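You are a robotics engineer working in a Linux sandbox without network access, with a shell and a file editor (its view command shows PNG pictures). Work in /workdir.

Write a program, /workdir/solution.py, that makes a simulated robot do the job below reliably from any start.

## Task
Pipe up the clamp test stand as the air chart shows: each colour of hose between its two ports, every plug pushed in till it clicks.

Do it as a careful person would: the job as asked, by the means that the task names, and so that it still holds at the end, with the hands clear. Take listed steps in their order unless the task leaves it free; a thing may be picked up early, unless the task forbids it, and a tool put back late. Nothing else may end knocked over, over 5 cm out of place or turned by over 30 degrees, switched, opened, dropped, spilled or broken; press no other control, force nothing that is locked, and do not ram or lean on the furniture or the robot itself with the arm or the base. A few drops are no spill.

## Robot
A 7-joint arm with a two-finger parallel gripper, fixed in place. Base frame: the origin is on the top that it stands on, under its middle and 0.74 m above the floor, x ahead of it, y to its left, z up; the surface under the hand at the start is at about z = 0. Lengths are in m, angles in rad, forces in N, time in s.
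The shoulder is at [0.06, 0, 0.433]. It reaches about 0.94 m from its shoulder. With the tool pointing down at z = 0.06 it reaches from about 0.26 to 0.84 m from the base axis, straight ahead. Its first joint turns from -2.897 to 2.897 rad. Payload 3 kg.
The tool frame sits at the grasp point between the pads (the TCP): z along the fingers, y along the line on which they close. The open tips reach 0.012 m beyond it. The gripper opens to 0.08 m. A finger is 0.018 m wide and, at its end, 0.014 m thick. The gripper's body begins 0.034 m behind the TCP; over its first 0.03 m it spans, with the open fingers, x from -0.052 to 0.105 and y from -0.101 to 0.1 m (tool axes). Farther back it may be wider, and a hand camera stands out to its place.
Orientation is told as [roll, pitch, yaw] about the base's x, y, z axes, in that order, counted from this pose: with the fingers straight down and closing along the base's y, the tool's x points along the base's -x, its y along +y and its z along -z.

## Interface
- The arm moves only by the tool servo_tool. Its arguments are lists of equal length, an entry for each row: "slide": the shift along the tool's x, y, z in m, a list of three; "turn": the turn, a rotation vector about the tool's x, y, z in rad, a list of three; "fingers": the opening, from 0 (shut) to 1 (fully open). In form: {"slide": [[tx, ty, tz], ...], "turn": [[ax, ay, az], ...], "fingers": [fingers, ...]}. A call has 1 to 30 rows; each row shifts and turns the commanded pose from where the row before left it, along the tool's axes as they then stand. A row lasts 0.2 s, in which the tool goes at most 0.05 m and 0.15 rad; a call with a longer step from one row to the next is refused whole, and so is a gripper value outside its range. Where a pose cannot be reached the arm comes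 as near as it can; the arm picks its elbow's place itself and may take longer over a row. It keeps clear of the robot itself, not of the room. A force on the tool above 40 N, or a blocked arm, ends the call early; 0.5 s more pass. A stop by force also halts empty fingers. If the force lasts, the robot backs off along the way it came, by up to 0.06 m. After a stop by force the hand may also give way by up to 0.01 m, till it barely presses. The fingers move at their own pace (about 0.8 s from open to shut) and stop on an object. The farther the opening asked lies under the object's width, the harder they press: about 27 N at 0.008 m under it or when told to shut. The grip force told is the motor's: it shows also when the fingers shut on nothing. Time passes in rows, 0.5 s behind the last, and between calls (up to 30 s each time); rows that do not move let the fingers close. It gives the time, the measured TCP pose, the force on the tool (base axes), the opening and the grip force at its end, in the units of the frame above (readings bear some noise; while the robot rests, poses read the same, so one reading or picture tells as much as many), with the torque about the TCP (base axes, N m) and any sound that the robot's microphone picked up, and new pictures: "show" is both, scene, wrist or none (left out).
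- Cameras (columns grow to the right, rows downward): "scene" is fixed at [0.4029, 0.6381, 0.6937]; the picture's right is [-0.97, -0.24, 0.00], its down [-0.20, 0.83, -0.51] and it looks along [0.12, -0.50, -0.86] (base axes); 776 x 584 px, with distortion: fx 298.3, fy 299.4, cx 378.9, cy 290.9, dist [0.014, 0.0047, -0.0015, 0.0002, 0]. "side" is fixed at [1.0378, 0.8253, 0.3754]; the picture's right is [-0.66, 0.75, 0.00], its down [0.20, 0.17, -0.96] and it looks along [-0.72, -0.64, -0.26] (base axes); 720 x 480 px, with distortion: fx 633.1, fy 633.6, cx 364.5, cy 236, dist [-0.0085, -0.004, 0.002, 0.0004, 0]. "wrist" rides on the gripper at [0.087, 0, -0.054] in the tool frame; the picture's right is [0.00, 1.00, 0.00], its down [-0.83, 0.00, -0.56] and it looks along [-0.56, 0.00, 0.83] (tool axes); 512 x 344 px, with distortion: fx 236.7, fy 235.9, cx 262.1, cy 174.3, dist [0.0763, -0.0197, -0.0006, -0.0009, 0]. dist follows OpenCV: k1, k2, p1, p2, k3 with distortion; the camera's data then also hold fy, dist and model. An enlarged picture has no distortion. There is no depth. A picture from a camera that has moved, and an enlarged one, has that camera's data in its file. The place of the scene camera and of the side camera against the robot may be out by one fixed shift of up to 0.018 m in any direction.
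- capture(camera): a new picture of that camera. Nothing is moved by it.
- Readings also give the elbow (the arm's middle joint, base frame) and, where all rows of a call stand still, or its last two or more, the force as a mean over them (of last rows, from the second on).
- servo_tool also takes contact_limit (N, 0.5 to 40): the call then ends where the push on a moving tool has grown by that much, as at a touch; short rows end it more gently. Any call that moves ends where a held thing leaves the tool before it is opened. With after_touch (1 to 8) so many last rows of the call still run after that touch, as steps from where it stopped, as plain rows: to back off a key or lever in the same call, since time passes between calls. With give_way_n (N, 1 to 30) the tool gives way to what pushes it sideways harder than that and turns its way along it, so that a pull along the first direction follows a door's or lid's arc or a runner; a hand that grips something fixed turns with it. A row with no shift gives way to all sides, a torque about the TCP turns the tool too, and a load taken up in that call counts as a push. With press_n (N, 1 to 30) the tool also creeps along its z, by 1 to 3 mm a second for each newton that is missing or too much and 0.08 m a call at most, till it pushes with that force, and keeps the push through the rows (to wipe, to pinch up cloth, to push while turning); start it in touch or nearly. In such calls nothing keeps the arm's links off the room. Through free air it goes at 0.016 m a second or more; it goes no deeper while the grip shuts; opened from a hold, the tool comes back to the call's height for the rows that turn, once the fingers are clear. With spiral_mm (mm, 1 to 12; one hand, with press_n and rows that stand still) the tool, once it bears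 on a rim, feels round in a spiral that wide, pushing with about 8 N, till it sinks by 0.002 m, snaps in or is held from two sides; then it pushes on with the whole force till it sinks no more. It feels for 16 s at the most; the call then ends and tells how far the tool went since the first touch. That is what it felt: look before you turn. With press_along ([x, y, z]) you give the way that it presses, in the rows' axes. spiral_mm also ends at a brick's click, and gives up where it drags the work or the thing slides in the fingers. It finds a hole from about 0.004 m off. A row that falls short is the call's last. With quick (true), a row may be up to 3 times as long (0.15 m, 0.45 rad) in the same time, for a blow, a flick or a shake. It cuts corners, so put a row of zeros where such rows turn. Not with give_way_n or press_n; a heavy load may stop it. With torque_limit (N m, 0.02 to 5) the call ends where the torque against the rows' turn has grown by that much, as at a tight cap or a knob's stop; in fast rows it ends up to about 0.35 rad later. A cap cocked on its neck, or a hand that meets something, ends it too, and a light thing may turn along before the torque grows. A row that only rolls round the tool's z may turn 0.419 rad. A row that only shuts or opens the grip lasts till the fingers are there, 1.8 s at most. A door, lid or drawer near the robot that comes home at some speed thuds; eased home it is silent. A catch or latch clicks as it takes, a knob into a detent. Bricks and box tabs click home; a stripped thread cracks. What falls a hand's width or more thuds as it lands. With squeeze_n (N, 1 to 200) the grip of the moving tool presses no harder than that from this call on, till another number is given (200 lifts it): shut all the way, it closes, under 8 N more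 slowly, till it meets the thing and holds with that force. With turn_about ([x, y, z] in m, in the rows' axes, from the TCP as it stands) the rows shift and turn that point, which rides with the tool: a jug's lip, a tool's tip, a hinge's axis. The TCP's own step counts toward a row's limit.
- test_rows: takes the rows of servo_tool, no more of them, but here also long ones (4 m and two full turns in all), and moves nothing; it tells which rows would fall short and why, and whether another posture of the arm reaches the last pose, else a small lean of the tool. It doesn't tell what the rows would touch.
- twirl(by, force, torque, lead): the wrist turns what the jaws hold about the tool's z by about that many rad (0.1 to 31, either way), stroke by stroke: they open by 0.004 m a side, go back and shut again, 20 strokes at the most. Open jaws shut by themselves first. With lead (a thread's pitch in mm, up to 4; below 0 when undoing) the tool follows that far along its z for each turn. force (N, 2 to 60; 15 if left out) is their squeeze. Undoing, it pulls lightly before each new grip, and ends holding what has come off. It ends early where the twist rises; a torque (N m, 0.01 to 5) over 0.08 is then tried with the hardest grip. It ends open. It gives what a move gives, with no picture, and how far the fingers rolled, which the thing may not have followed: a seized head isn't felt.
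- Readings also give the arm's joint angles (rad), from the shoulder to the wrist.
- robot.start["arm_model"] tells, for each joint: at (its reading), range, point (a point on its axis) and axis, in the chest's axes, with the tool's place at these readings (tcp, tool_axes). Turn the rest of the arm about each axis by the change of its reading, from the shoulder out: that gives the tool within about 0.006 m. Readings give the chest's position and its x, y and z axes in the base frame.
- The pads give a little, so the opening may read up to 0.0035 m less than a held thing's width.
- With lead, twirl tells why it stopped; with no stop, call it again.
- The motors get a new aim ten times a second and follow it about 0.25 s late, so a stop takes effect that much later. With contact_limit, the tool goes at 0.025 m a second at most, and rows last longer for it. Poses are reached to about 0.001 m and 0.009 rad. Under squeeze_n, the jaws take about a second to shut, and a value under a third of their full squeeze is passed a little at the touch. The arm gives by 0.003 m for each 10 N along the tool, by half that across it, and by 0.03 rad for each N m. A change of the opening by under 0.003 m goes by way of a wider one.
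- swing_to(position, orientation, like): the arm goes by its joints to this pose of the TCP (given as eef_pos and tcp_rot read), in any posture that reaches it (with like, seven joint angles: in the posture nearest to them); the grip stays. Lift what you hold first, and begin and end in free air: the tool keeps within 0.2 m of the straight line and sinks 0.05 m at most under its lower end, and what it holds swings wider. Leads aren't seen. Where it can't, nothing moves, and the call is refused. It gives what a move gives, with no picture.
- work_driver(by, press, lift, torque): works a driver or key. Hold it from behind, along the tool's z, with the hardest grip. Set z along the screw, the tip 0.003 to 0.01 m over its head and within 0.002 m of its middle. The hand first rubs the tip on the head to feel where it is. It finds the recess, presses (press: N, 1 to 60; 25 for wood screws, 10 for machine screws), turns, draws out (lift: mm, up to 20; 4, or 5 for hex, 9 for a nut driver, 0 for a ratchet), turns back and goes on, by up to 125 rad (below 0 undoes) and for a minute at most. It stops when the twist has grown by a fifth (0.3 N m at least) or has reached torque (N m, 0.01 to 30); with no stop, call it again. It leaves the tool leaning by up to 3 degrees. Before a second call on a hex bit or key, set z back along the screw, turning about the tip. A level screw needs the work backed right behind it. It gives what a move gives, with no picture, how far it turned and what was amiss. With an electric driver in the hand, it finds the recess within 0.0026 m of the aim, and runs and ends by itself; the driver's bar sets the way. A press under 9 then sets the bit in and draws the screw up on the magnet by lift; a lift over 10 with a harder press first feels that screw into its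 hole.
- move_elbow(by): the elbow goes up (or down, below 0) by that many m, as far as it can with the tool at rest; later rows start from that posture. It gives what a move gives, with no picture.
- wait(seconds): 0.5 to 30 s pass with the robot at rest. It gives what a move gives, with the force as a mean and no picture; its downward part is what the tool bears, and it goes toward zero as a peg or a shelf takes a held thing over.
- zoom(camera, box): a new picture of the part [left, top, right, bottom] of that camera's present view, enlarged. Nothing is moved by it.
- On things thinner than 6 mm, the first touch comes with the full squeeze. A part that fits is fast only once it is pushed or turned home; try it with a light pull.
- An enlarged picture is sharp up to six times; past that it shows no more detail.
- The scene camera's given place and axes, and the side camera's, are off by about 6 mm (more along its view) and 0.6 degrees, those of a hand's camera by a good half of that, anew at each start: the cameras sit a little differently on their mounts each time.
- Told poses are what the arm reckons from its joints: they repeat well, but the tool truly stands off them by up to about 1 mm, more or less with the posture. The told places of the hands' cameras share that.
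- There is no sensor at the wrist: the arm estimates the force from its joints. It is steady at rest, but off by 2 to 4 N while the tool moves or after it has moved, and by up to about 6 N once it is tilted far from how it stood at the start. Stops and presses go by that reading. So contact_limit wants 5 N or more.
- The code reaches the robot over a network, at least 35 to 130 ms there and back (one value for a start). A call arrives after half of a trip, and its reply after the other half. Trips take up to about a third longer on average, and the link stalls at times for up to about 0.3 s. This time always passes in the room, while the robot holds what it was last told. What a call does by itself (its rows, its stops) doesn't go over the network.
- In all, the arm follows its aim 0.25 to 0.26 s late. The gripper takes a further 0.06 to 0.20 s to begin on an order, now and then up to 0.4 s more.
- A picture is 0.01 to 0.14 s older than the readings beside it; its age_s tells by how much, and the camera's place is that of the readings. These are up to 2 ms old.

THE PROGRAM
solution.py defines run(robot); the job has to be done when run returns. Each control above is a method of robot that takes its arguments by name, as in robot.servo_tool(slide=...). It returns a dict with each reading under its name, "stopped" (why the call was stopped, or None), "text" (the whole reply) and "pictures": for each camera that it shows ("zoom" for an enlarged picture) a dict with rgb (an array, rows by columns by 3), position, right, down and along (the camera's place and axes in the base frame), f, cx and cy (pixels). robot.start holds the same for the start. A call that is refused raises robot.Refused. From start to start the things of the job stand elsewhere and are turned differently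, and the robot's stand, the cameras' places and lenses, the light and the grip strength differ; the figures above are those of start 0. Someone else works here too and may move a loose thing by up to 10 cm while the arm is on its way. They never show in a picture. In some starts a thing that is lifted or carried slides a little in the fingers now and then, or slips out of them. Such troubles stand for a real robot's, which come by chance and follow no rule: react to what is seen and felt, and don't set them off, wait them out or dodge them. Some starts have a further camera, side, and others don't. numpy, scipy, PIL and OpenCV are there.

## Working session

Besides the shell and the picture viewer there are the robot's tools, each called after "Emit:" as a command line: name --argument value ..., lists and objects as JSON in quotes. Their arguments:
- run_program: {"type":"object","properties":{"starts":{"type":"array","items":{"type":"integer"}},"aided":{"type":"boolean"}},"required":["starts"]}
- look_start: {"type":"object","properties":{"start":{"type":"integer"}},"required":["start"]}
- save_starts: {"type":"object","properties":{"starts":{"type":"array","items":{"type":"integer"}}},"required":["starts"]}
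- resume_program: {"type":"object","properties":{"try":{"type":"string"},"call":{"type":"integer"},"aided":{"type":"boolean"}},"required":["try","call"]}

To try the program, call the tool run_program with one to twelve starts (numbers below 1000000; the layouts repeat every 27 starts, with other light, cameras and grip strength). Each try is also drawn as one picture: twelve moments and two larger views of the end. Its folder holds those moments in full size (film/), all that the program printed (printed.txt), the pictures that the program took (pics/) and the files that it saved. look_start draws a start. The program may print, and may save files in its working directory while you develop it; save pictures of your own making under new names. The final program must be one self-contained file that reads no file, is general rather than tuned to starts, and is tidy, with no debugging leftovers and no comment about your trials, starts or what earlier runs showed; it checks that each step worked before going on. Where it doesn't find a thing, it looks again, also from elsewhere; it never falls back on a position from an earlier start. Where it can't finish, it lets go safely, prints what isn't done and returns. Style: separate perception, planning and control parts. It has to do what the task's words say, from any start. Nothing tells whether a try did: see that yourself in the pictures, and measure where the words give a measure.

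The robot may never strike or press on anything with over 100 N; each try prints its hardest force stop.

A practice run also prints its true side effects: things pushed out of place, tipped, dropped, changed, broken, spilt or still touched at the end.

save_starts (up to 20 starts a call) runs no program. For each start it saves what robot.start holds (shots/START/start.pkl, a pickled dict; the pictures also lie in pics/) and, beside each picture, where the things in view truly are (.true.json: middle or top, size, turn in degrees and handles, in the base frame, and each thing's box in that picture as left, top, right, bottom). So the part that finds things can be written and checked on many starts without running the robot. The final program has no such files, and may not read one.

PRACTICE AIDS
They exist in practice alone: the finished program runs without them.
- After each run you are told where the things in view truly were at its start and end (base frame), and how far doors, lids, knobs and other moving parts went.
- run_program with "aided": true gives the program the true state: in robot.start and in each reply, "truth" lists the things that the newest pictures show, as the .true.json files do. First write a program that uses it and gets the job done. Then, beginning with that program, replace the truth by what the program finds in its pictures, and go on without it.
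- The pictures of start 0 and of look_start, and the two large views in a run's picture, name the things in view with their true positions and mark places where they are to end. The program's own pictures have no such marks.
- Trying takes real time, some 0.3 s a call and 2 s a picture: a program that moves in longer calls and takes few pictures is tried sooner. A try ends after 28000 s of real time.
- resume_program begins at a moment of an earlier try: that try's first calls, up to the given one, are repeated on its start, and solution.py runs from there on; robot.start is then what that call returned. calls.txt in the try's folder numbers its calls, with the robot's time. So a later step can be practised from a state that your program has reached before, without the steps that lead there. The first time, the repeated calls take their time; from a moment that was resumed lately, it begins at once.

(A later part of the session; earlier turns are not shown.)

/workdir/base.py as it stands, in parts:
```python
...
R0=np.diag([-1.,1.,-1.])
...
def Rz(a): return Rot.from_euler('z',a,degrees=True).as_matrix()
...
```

```bash
cd /workdir; cat > m2.py <<'E'
from base import *
def stitch(pics,f=660):
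    xs=[];ys=[]
    for p in pics:
        h,w=p['rgb'].shape[:2]
        xs+=[(0-p['cx'])/p['f'],(w-1-p['cx'])/p['f']];ys+=[(0-p['cy'])/p['f'],(h-1-p['cy'])/p['f']]
    cx,cy=-min(xs)*f,-min(ys)*f;W,H=int((max(xs)-min(xs))*f),int((max(ys)-min(ys))*f)
    out=np.zeros((H,W,3),np.uint8)
    for p in pics:
        k=f/p['f'];M=np.array([[k,0,cx-k*p['cx']],[0,k,cy-k*p['cy']]])
        cv2.warpAffine(p['rgb'],M,(W,H),out,borderMode=cv2.BORDER_TRANSPARENT)
    return dict(pics[0],rgb=out,f=f,cx=cx,cy=cy)
if __name__=='__main__':
    L=pickle.load(open('runs/006_start7/log.pkl','rb'))
    for l in L[7:14]:print(l['box'],{k:(v if k!='rgb' else v.shape) for k,v in l['pic'].items()})
    ims=[stitch([l['pic'] for l in L if l['tag']==t and l['box']])['rgb'][:,:,::-1] for t in 'AB']
    cv2.imwrite('v/a.png',np.vstack(ims))
E
python3 m2.py
```

```text
None {'position': array([0.4618, 0.2403, 0.3972]), 'right': array([-0.0017,  1.    , -0.0031]), 'down': array([0.9878, 0.0021, 0.1557]), 'along': array([ 0.1557, -0.0028, -0.9878]), 'f': 236.7, 'cx': 262.1, 'cy': 174.3, 'fy': 235.9, 'dist': array([ 0.0763, -0.0197, -0.0006, -0.0009,  0.    ]), 'model': 'radial', 'age_s': 0.028, 'rgb': (344, 512, 3)}
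[0, 0, 182, 123] {'position': array([0.4616, 0.2403, 0.3974]), 'right': array([-0.0015,  1.    , -0.0026]), 'down': array([0.9876, 0.0019, 0.1568]), 'along': array([ 0.1568, -0.0024, -0.9876]), 'f': 683.3, 'cx': 722.4, 'cy': 484.7, 'age_s': 0.028, 'rgb': (346, 512, 3)}
[165, 0, 347, 123] {'position': array([0.4615, 0.2404, 0.3975]), 'right': array([-0.0015,  1.    , -0.0025]), 'down': array([0.9875, 0.0019, 0.1573]), 'along': array([ 0.1573, -0.0022, -0.9875]), 'f': 675.4, 'cx': 272.5, 'cy': 484.1, 'age_s': 0.038, 'rgb': (346, 512, 3)}
[330, 0, 512, 123] {'position': array([0.4613, 0.2403, 0.3974]), 'right': array([-0.0014,  1.    , -0.0026]), 'down': array([0.9875, 0.0017, 0.1579]), 'along': array([ 0.1579, -0.0023, -0.9875]), 'f': 682.9, 'cx': -180.0, 'cy': 485.6, 'age_s': 0.038, 'rgb': (346, 512, 3)}
[0, 120, 182, 243] {'position': array([0.4612, 0.2404, 0.3974]), 'right': array([-0.0014,  1.    , -0.0025]), 'down': array([0.9875, 0.0018, 0.1581]), 'along': array([ 0.1581, -0.0023, -0.9875]), 'f': 672.2, 'cx': 713.8, 'cy': 152.5, 'age_s': 0.047, 'rgb': (346, 512, 3)}
[165, 120, 347, 243] {'position': array([0.4612, 0.2404, 0.3974]), 'right': array([-0.0015,  1.    , -0.0025]), 'down': array([0.9875, 0.0018, 0.1582]), 'along': array([ 0.1582, -0.0022, -0.9875]), 'f': 666.6, 'cx': 272.3, 'cy': 152.5, 'age_s': 0.024, 'rgb': (346, 512, 3)}
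[330, 120, 512, 243] {'position': array([0.4611, 0.2404, 0.3974]), 'right': array([-0.0015,  1.    , -0.0025]), 'down': array([0.9875, 0.0018, 0.1582]), 'along': array([ 0.1582, -0.0022, -0.9875]), 'f': 669.7, 'cx': -174.5, 'cy': 152.6, 'age_s': 0.047, 'rgb': (346, 512, 3)}
```

View /workdir/v/a.png

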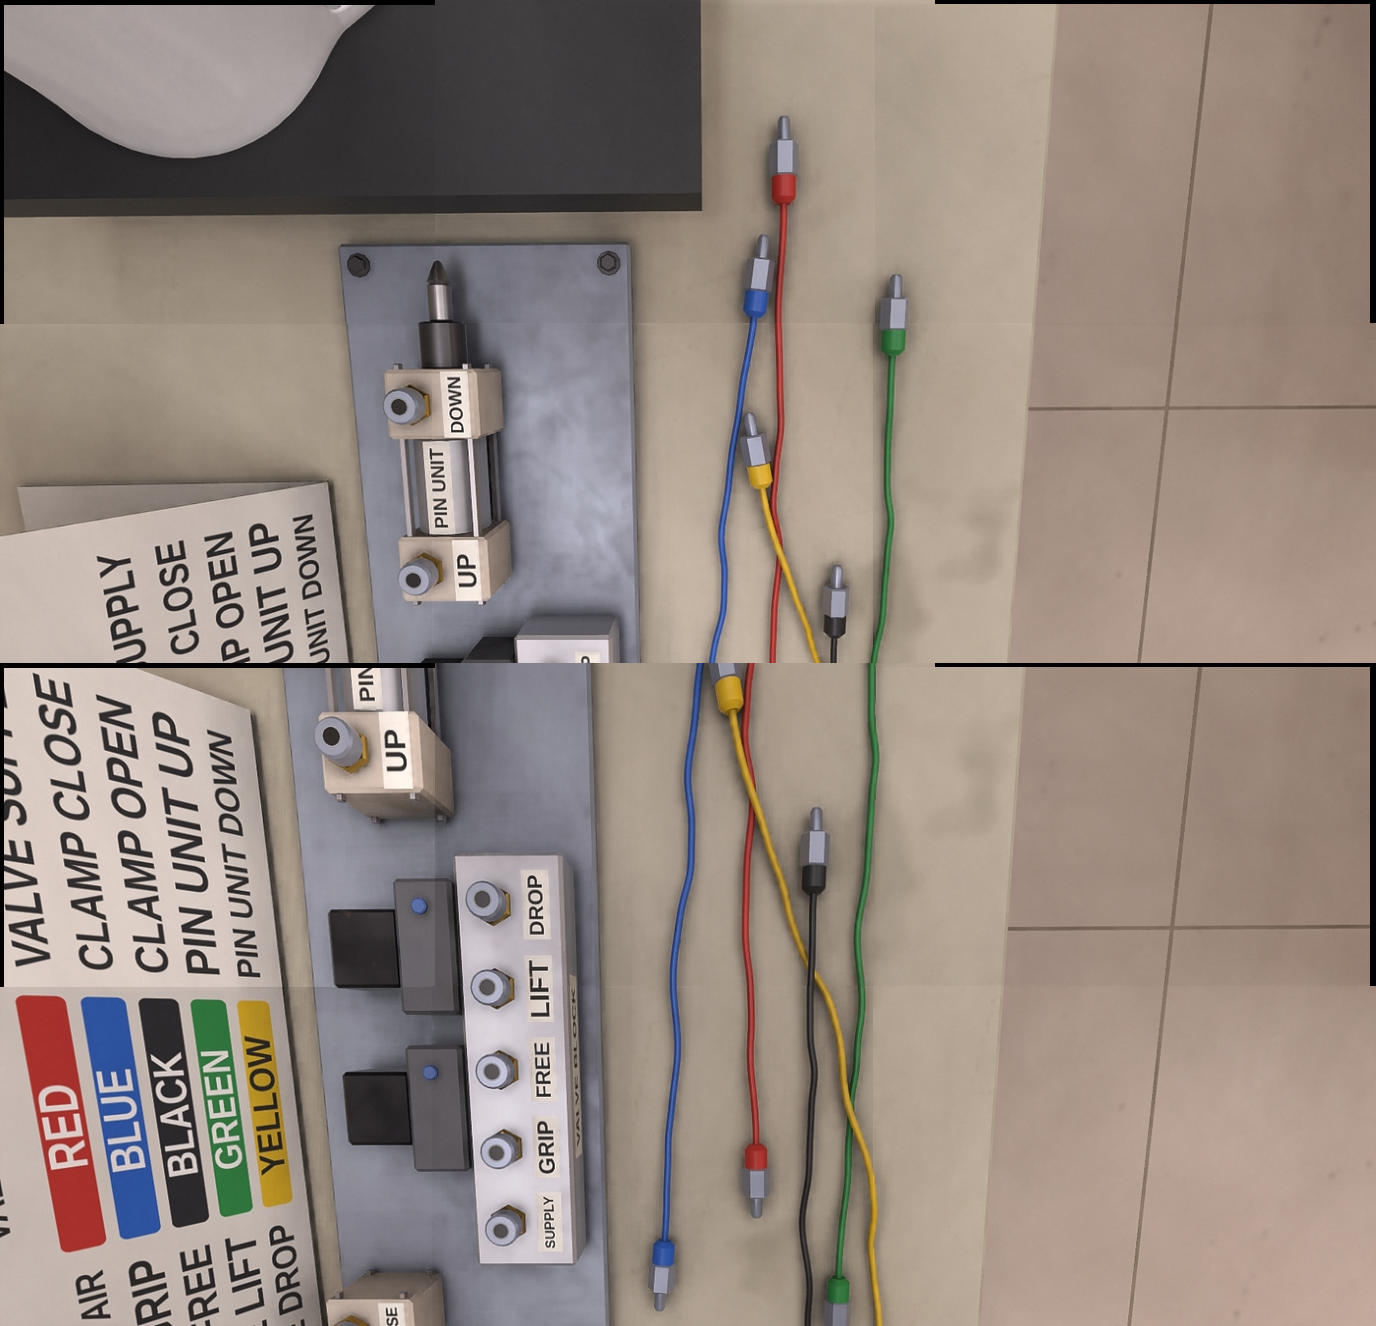

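```bash
cd /workdir; cat > m3.py <<'E'
from m2 import *
from scipy import ndimage as ndi
from scipy.optimize import least_squares
np.set_printoptions(precision=4,suppress=True,linewidth=200)
class V:
    def __init__(s,p):
        s.im=p['rgb'];s.f=p['f'];s.c=np.array([p['cx'],p['cy']]);s.p0=p['position'];s.R0=Rot.from_matrix(np.c_[p['right'],p['down'],p['along']]).as_matrix();s.set(np.zeros(6))
        s.g=np.log(s.im.astype(np.float32).mean(2)+10)
    def set(s,m): s.p=s.p0+s.R0@m[:3];s.R=s.R0@Rot.from_rotvec(m[3:]).as_matrix()
    def proj(s,P):
        d=(P-s.p)@s.R;return s.c+s.f*d[...,:2]/d[...,2:]
    def samp(s,im,P):
        u=s.proj(P).astype(np.float32);return cv2.remap(im,u[...,0],u[...,1],cv2.INTER_LINEAR,borderValue=np.nan)
    def onz(s,u,z):
        d=s.R@np.r_[(np.array(u)-s.c)/s.f,1];return s.p+d*(z-s.p[2])/d[2]
def holes(v,z=.062):
    X,Y=np.meshgrid(np.arange(.05,.85,.0007),np.arange(-.08,.26,.0007));G=np.stack([X,Y,X*0+z],-1)
    o=cv2.GaussianBlur(v.samp(v.g,G),(0,0),.8)
    def ring(r,n): return np.array([np.roll(o,(round(r/.7*np.sin(a)),round(r/.7*np.cos(a))),(0,1)) for a in np.arange(n)*2*np.pi/n])
    sc=np.nan_to_num(ring(5.3,16).min(0)-np.maximum(o,ring(2.1,8).max(0)))
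    out=[]
    for i,j in zip(*np.nonzero((sc==ndi.maximum_filter(sc,11))&(sc>.15))):
        c=G[i,j].copy();a=np.arange(36)*np.pi/18;D=np.c_[np.cos(a),np.sin(a),a*0];r=np.arange(.0015,.0056,.0001)
        for it in range(2):
            pr=np.exp(v.samp(v.g,c+D[:,None]*r[:,None]));g=np.maximum(np.diff(pr,axis=1),0)**3
            rr=(g*(r[1:]-.00005)).sum(1)/g.sum(1);s=np.linalg.lstsq(np.c_[D[:,:2],a*0+1],np.nan_to_num(rr),rcond=None)[0];c[:2]+=s[:2]
        out.append((c,sc[i,j],s[2],np.std(rr-D[:,:2]@s[:2])))
    return out
M=np.array([[.084,0,.0585],[.042,0,.0585],[0,0,.0585],[-.042,0,.0585],[-.084,0,.0585],[.2115,.006,.06],[.141,-.088,.066],[.233,-.088,.066],[-.152,-.061,.071],[-.243,-.061,.071]])
def load(d):
    L=pickle.load(open(d+'/log.pkl','rb'))
    vs=[V(dict(stitch([l['pic'] for l in L if l['tag']==t and l['box']][::-1]))) for t in 'ABCDE']
    tiles=[V(l['pic']) for l in L if l['box']]
    return L,vs,tiles
def calib(tiles,vs,verbose=True):
    H=[(v,)+h for v in tiles for h in holes(v)]
    C=np.array([h[1] for h in H])
    t=max((c-M[2] for c in C),key=lambda t:(np.linalg.norm((C[:,None]-M-t)[...,:2],axis=2).min(0)<.02).sum());t[2]=0
    D=np.linalg.norm((C[:,None]-M-t)[...,:2],axis=2)
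    obs=[(h[0],h[0].proj(h[1]),d.argmin()) for h,d in zip(H,D) if d.min()<.02 and h[4]<3e-4]
    if verbose:print(len(H),len(obs),np.bincount([o[2] for o in obs]),'r',np.median([h[3] for h in H]),'minscore',min(h[2] for h,d in zip(H,D) if d.min()<.02),[(h[1],round(h[2],2),round(h[4]*1e3,2)) for h,d in zip(H,D) if d.min()>.02])
    def res(x):
        for v in tiles+vs:v.set(x[:6])
        P=x[6:].reshape(-1,3)
        return np.r_[np.concatenate([v.proj(P[k])-u for v,u,k in obs]),x[:3]/.003*.3,x[3:6]/.006*.3,(P[:5,2].mean()-.0585)*1e4]
    r=least_squares(res,np.r_[np.zeros(6),(M+t).ravel()]);res(r.x);P=r.x[6:].reshape(-1,3)
    yaw=np.arctan2(*(P[0]-P[4])[[1,0]])
    if verbose:print('rms',r.fun.std(),'mount',r.x[:6],'origin',P[:5].mean(0),'yaw',np.degrees(yaw))
    return (P-P[:5].mean(0)*[1,1,0])@Rz(np.degrees(yaw)),P[:5].mean(0)*[1,1,0],yaw
if __name__=='__main__':
    A=[]
    for s in [0,2,7,11,19,26]:
        L,vs,tiles=load(f'runs/006_start{s}');A.append(calib(tiles,vs)[0])
    print(np.c_[np.mean(A,0),np.std(A,0)])
E
python3 m3.py 2>&1 | grep -v Warn
```

```text
31 31 [4 4 4 4 5 2 3 1 3 1] r 0.004048659527985781 minscore 0.33210468 []
rms 0.0687896963264725 mount [-0.0011  0.0005  0.0013  0.004   0.0007  0.0003] origin [0.4305 0.1274 0.0585] yaw -0.1190281570099633
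31 30 [5 3 4 3 4 2 1 1 4 3] r 0.0038282381087964153 minscore 0.35271263 [(array([0.1729, 0.0874, 0.062 ]), np.float32(0.16), np.float64(0.76))]
rms 0.13769090310999652 mount [-0.0003  0.0005 -0.0031 -0.0059 -0.0004  0.0012] origin [0.481  0.1273 0.0585] yaw 0.09383672003707469
27 24 [5 3 3 2 4 2 1 1 2 1] r 0.004023921956718948 minscore 0.17559195 [(array([0.2284, 0.0537, 0.062 ]), np.float32(0.91), np.float64(0.12)), (array([0.2285, 0.0537, 0.062 ]), np.float32(0.9), np.float64(0.09)), (array([0.3206, 0.0543, 0.062 ]), np.float32(1.12), np.float64(0.08))]
rms 0.1340127311446031 mount [-0.0031 -0.0032  0.0041 -0.0049 -0.0087  0.0042] origin [0.4804 0.1276 0.0585] yaw 0.021585467449936096
30 30 [5 4 4 3 4 2 1 1 3 3] r 0.0038930430342689133 minscore 0.30811834 []
rms 0.2723331522222709 mount [-0.0018  0.0006 -0.0008  0.0044  0.0021 -0.0065] origin [0.4788 0.1261 0.0585] yaw -0.11717342629867464
20 20 [3 2 2 2 3 1 1 1 3 2] r 0.003921071783101008 minscore 0.9941683 []
rms 0.08501913108704161 mount [-0.0012 -0.0012 -0.0035 -0.0056  0.0009 -0.0046] origin [0.4789 0.0782 0.0585] yaw 0.1719132196723415
26 25 [4 2 3 1 3 2 1 2 4 3] r 0.0038725403804414455 minscore 0.15172148 [(array([ 0.4106, -0.0692,  0.062 ]), np.float32(0.3), np.float64(0.3))]
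rms 0.18400027109135278 mount [-0.0001 -0.0009 -0.0062  0.0067  0.0035 -0.0001] origin [0.4794 0.1774 0.0585] yaw -0.09377692740552326
[[ 0.0839 -0.      0.058   0.0001  0.      0.0009]
 [ 0.0419  0.      0.0585  0.0002  0.0001  0.0004]
 [-0.0001  0.      0.0586  0.0001  0.      0.0002]
 [-0.0418  0.      0.059   0.0004  0.0001  0.0012]
 [-0.0839 -0.      0.0585  0.0001  0.      0.0002]
 [ 0.2057  0.0319  0.1241  0.0137  0.058   0.1481]
 [ 0.2338  0.3496  0.8436  0.3583  1.728   3.2163]
 [ 0.1494  0.2253  0.6795  0.2594  0.8593  1.5344]
 [-0.153  -0.0611  0.07    0.0002  0.0002  0.0006]
 [-0.2113 -0.235  -0.3     0.0585  0.4449  0.9485]]
```

```bash
cd /workdir; cat > m4.py <<'E'
from m3 import *
import warnings;warnings.simplefilter('ignore')
A=[]
for s in [0,2,11,26]:
    L,vs,tiles=load(f'runs/006_start{s}');P,o,yaw=calib(tiles,vs,False);print(s,P[5:].ravel())
L,vs,tiles=load('runs/006_start0');P,o,yaw=calib(tiles,vs,False)
# stand offsets in all layouts through the five-port row in the start pictures
X,Y=np.meshgrid(np.arange(.2,.8,.002),np.arange(-.02,.3,.002));G=np.stack([X,Y,X*0+.066],-1)
out=[]
for s in range(27):
    d=pickle.load(open(f'shots/{s}/start.pkl','rb'));acc=0
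    for p in d['pictures'].values():
        v=V(p);im=np.log(v.im.astype(np.float32)+10);b=im[...,2]-im[...,0];b-=np.median(b)
        acc=acc+cv2.blur(np.clip(np.nan_to_num(v.samp(b,G))-.5,0,.3),(13,13))
    i,j=np.unravel_index(acc.argmax(),acc.shape);out.append('%d:(%.2f,%.2f)'%(s,X[i,j]-.261,Y[i,j]-.016))
print(*out)
L3=pickle.load(open('runs/003_start0/log.pkl','rb'))
c=vs[2].proj(np.array([.68,.08,.04])).astype(int);e=vs[4].proj(np.array([.68,.08,.04])).astype(int);print(c,e)
sd=pickle.load(open('shots/6/start.pkl','rb'))['pictures']['side']['rgb']
cv2.imwrite('v/a.png',np.hstack([vs[2].im[:600,200:700],cv2.resize(sd[270:420,30:230],None,fx=4,fy=4,interpolation=cv2.INTER_CUBIC)])[:,:,::-1])
E
python3 m4.py
```

```text
0 [ 0.2119  0.0061  0.0588  0.1431 -0.0858  0.0709  0.2275  0.375   0.9169 -0.153  -0.0611  0.0706 -0.2173  0.0593  0.329 ]
2 [ 0.2115  0.0061  0.0603  1.0003  4.0047  7.6939  0.1196  0.2983  0.7871 -0.1526 -0.0607  0.0707 -0.2419 -0.0608  0.0706]
11 [ 0.2126  0.0058  0.0556  0.0047 -0.759  -1.18    0.3156 -0.3692 -0.4557 -0.1531 -0.0612  0.0701 -0.2421 -0.0613  0.0705]
26 [ 0.2117  0.006   0.0564  0.1215 -0.164  -0.134   0.2474 -0.1234 -0.0287 -0.1533 -0.0613  0.0688 -0.2423 -0.0612  0.0693]
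0:(0.43,0.12) 1:(0.16,-0.04) 2:(0.47,0.14) 3:(0.41,0.12) 4:(0.49,0.18) 5:(0.16,-0.04) 6:(0.47,0.14) 7:(0.48,0.12) 8:(0.47,0.17) 9:(0.47,0.14) 10:(0.48,0.17) 11:(0.47,0.13) 12:(0.44,0.17) 13:(0.42,0.18) 14:(0.44,0.18) 15:(0.47,0.12) 16:(0.49,0.13) 17:(0.48,0.12) 18:(0.47,0.13) 19:(0.48,0.07) 20:(0.42,0.18) 21:(0.50,0.13) 22:(0.43,0.17) 23:(0.23,0.28) 24:(0.49,0.12) 25:(0.48,0.17) 26:(0.47,0.17)
[444 344] [1017 -287]
```

View /workdir/v/a.png

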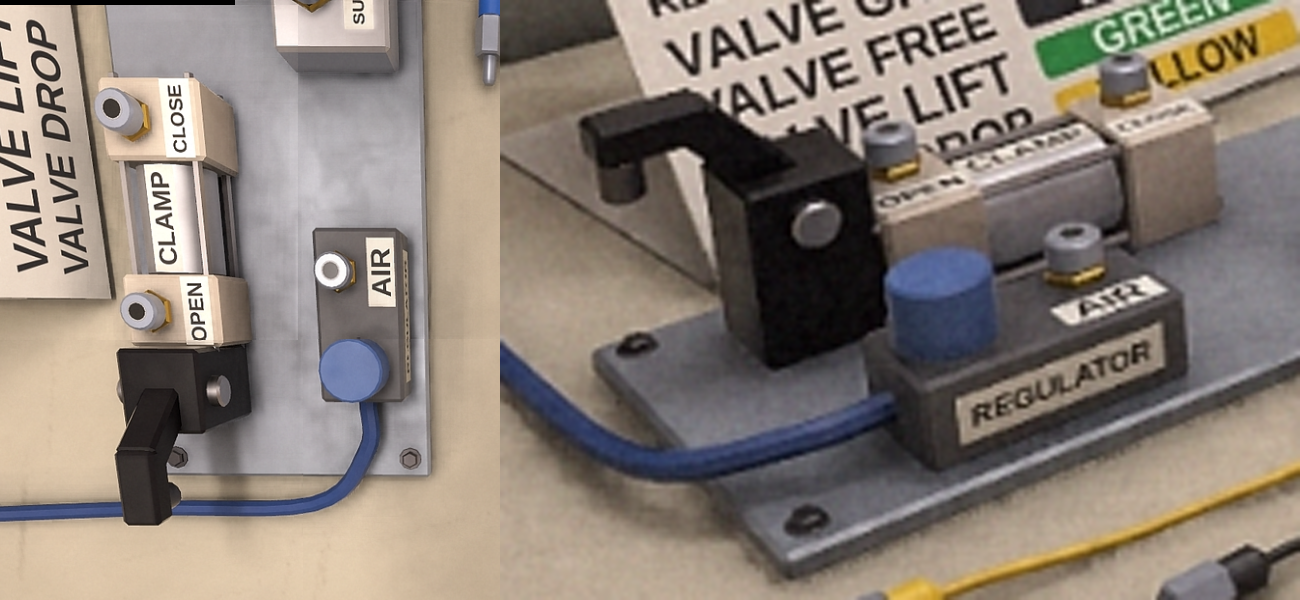

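```bash
cd /workdir; cat > m5.py <<'E'
from m3 import *
import warnings,itertools,json;warnings.simplefilter('ignore')
B=[(-.328,.328,-.116,.047,0,.010),(-.108,.108,-.018,.034,0.01,.042),(-.096,.054,-.086,-.019,0.01,.048),(.192,.276,-.006,.038,0.01,.042),(.244,.276,0,.032,.042,.066),(.126,.249,-.096,-.054,0.01,.054),(.25,.29,-.096,-.054,0.01,.08),(.27,.33,-.083,-.067,.08,.112),(-.259,-.136,-.071,-.029,0.01,.054),(-.32,-.259,-.063,-.037,0.01,.045)]
def draw(v,o,k=1):
    im=cv2.resize(v.im,None,fx=k,fy=k,interpolation=cv2.INTER_CUBIC)
    for b,oo in [(b,o) for b in B]+[((-.18,.14,-.16,.215,.075,.1),np.zeros(3))]:
        C=np.array(list(itertools.product(b[:2],b[2:4],b[4:])))+oo;U=v.proj(C)*k+(k-1)/2
        for i in range(8):
            for j in (1,2,4):
                if not i&j: cv2.line(im,tuple(np.int32(U[i]*16)),tuple(np.int32(U[i+j]*16)),(255,0,255),1,cv2.LINE_AA,4)
    return im
L,vs,tiles=load('runs/006_start7');calib(tiles,vs,False)
v=vs[0]
print('platform',v.onz((702,193),.1),v.onz((702,210),.075),v.onz((702,210),.07),v.onz((10,201),.1),'table edge',v.onz((1057,10),0),v.onz((1013,650),0),'chart',v.onz((329,482),0.003),v.onz((350,660),.003))
for s in range(27):
    for c in ['scene','side','wrist']:
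        t=[t for t in json.load(open(f'shots/{s}/pics/000_{c}.true.json'))['things'] if 'chart' in t['name']]
        if t:print(s,{k:x for k,x in t[0].items() if k!='box'} if s<4 else (t[0]['centre'],t[0]['yaw']));break
a=draw(vs[0],np.array([.4804,.1276,0]))[:600,:800]
L,vs,tiles=load('runs/006_start0');calib(tiles,vs,False);o=np.array([.4305,.1274,0])
b=draw(vs[2],o)[:600,100:740]
sd=V(pickle.load(open('shots/0/start.pkl','rb'))['pictures']['side'])
c=draw(sd,o,2)[200:860]
cv2.imwrite('v/a.png',np.vstack([np.hstack([a,b]),c])[:,:,::-1])
sc=V(pickle.load(open('shots/0/start.pkl','rb'))['pictures']['scene'])
print('table',[sc.onz(u,0) for u in [(161,297),(676,417),(270,139)]],'pole',sc.onz((678,293),.1),'plat',sc.onz((701,321),.1),sc.onz((668,204),.1))
E
python3 m5.py
```

```text
platform [0.1475 0.2165 0.1   ] [0.149  0.2163 0.075 ] [0.1479 0.2163 0.07  ] [ 0.1484 -0.0788  0.1   ] table edge [0.032  0.4076 0.    ] [0.3982 0.4106 0.    ] chart [ 0.2883 -0.0111  0.003 ] [ 0.4032 -0.0092  0.003 ]
1 {'name': 'air chart', 'centre': [0.438, -0.073, 0.133], 'size': [0.42, 0.193, 0.265], 'yaw': 178.0, 'tilt': 0, 'foot_top_z': [0.0, 0.265]}
3 {'name': 'air chart', 'centre': [0.513, -0.124, 0.133], 'size': [0.42, 0.193, 0.265], 'yaw': 176.0, 'tilt': 0, 'foot_top_z': [0.0, 0.265]}
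5 ([0.457, -0.069, 0.133], 178.0)
8 ([0.482, -0.107, 0.133], 179.0)
9 ([0.42, -0.119, 0.133], 178.0)
10 ([0.476, -0.121, 0.133], 180.0)
17 ([0.411, -0.105, 0.133], 180.0)
18 ([0.541, -0.161, 0.133], -180.0)
20 ([0.469, -0.105, 0.133], -178.0)
24 ([0.394, -0.141, 0.133], 175.0)
25 ([0.464, -0.077, 0.133], -177.0)
26 ([0.392, -0.084, 0.133], 177.0)
table [array([1.0626, 0.3921, 0.    ]), array([-0.1986,  0.3929,  0.    ]), array([ 1.0746, -0.3325,  0.    ])] pole [-0.1855  0.1365  0.1   ] plat [-0.2157  0.2022  0.1   ] [-0.2344 -0.1733  0.1   ]
```

View /workdir/v/a.png

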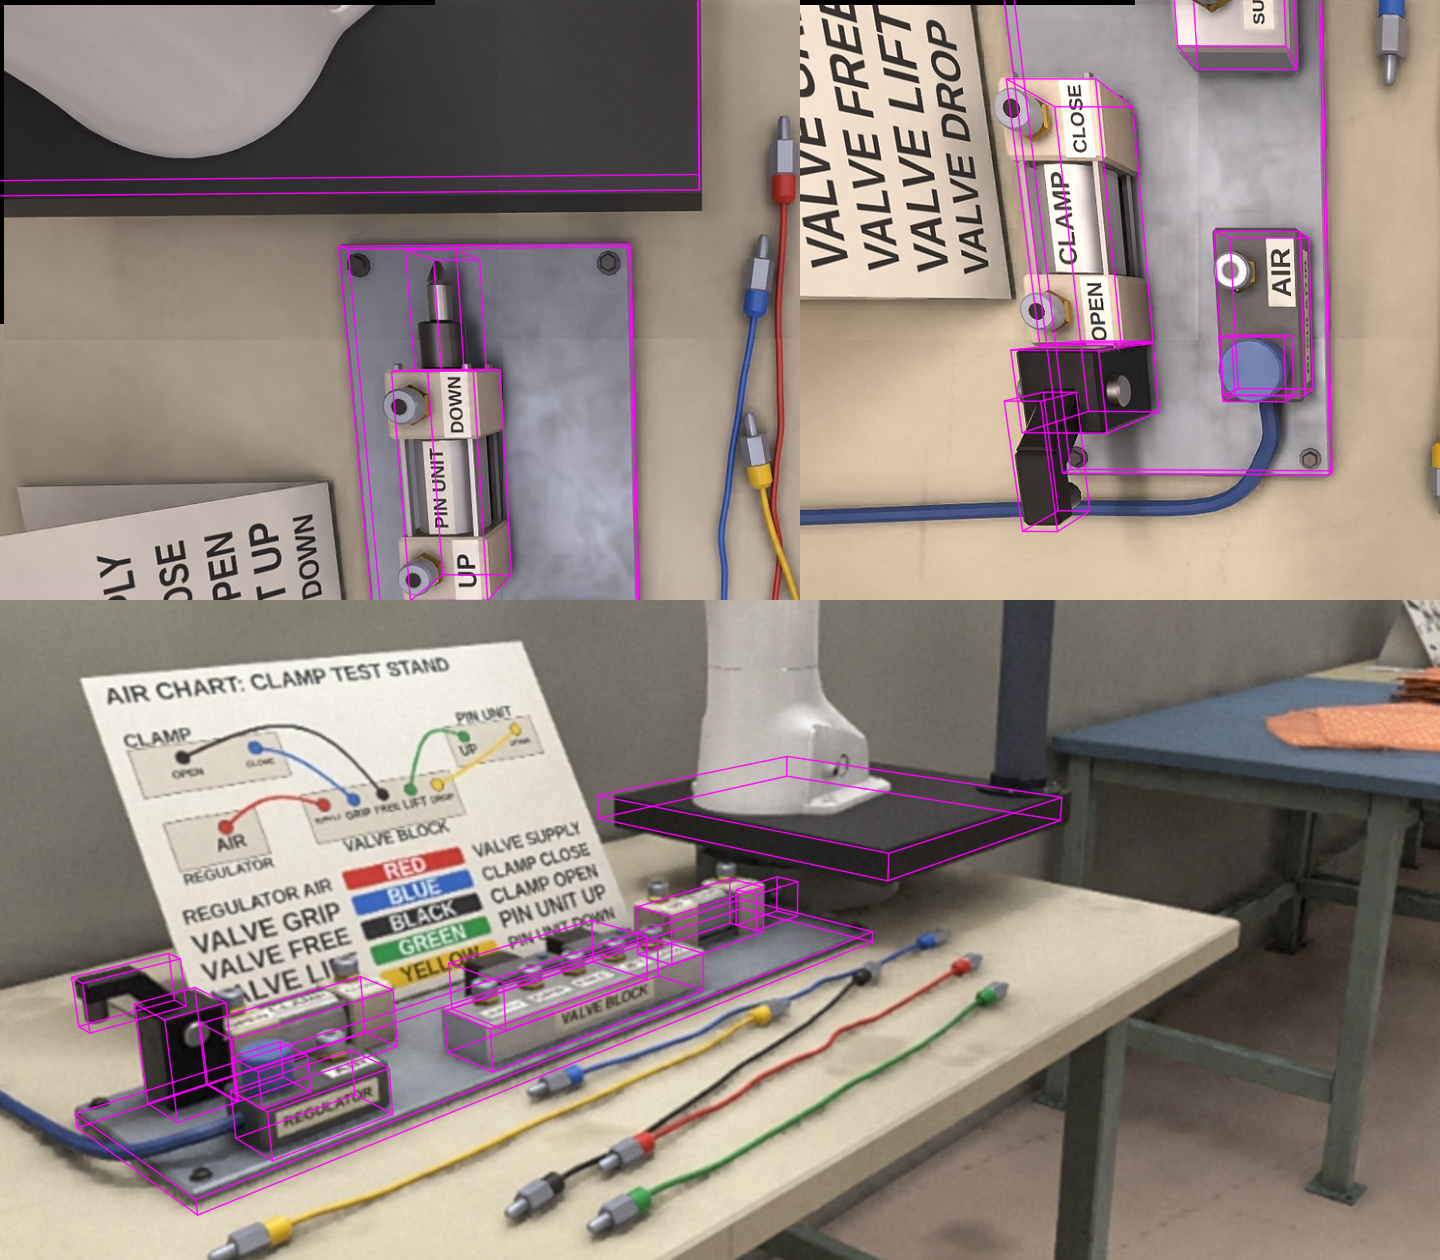

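```bash
cd /workdir; cat > m6.py <<'E'
from m3 import *
m=np.array([-0.0011,0.0005,0.0013,0.004,0.0007,0.0003])
L=pickle.load(open('runs/004_start0/log.pkl','rb'));L5=pickle.load(open('runs/005_start0/log.pkl','rb'))
def rect(v,c,e1,e2,w,h):
    X,Y=np.meshgrid(np.arange(-w,w,.05),np.arange(-h,h,.05));u=v.proj(c+X[...,None]*e1/1000+Y[...,None]*e2/1000).astype(np.float32)
    im=cv2.remap(v.im,u[...,0],u[...,1],cv2.INTER_CUBIC)
    for x in range(-w,w):cv2.line(im,((x+w)*20,0),((x+w)*20,16 if x%5==0 else 7),(255,0,255))
    for y in range(-h,h):cv2.line(im,(0,(y+h)*20),(16 if y%5==0 else 7,(y+h)*20),(255,0,255))
    return im
v=V(L[1]['pic']);v.set(m);n=Rz(183)[:,0]
a=rect(v,np.array([.168,.343,.007]),n,Rz(183)[:,1],30,12)
v=V(L5[0]['pic']);v.set(m)
b=rect(v,np.array([.3885,.1274,.0585]),Rz(30)[:,0],np.array([0,0,-1.]),15,20)
v=V(L[8]['pic'])
c=cv2.resize(v.im[280:400,310:400],(600,800),interpolation=cv2.INTER_CUBIC)
cv2.imwrite('v/a.png',np.vstack([a,np.hstack([b,c])])[:,:,::-1])
E
python3 m6.py
```

```text
(no output)
```

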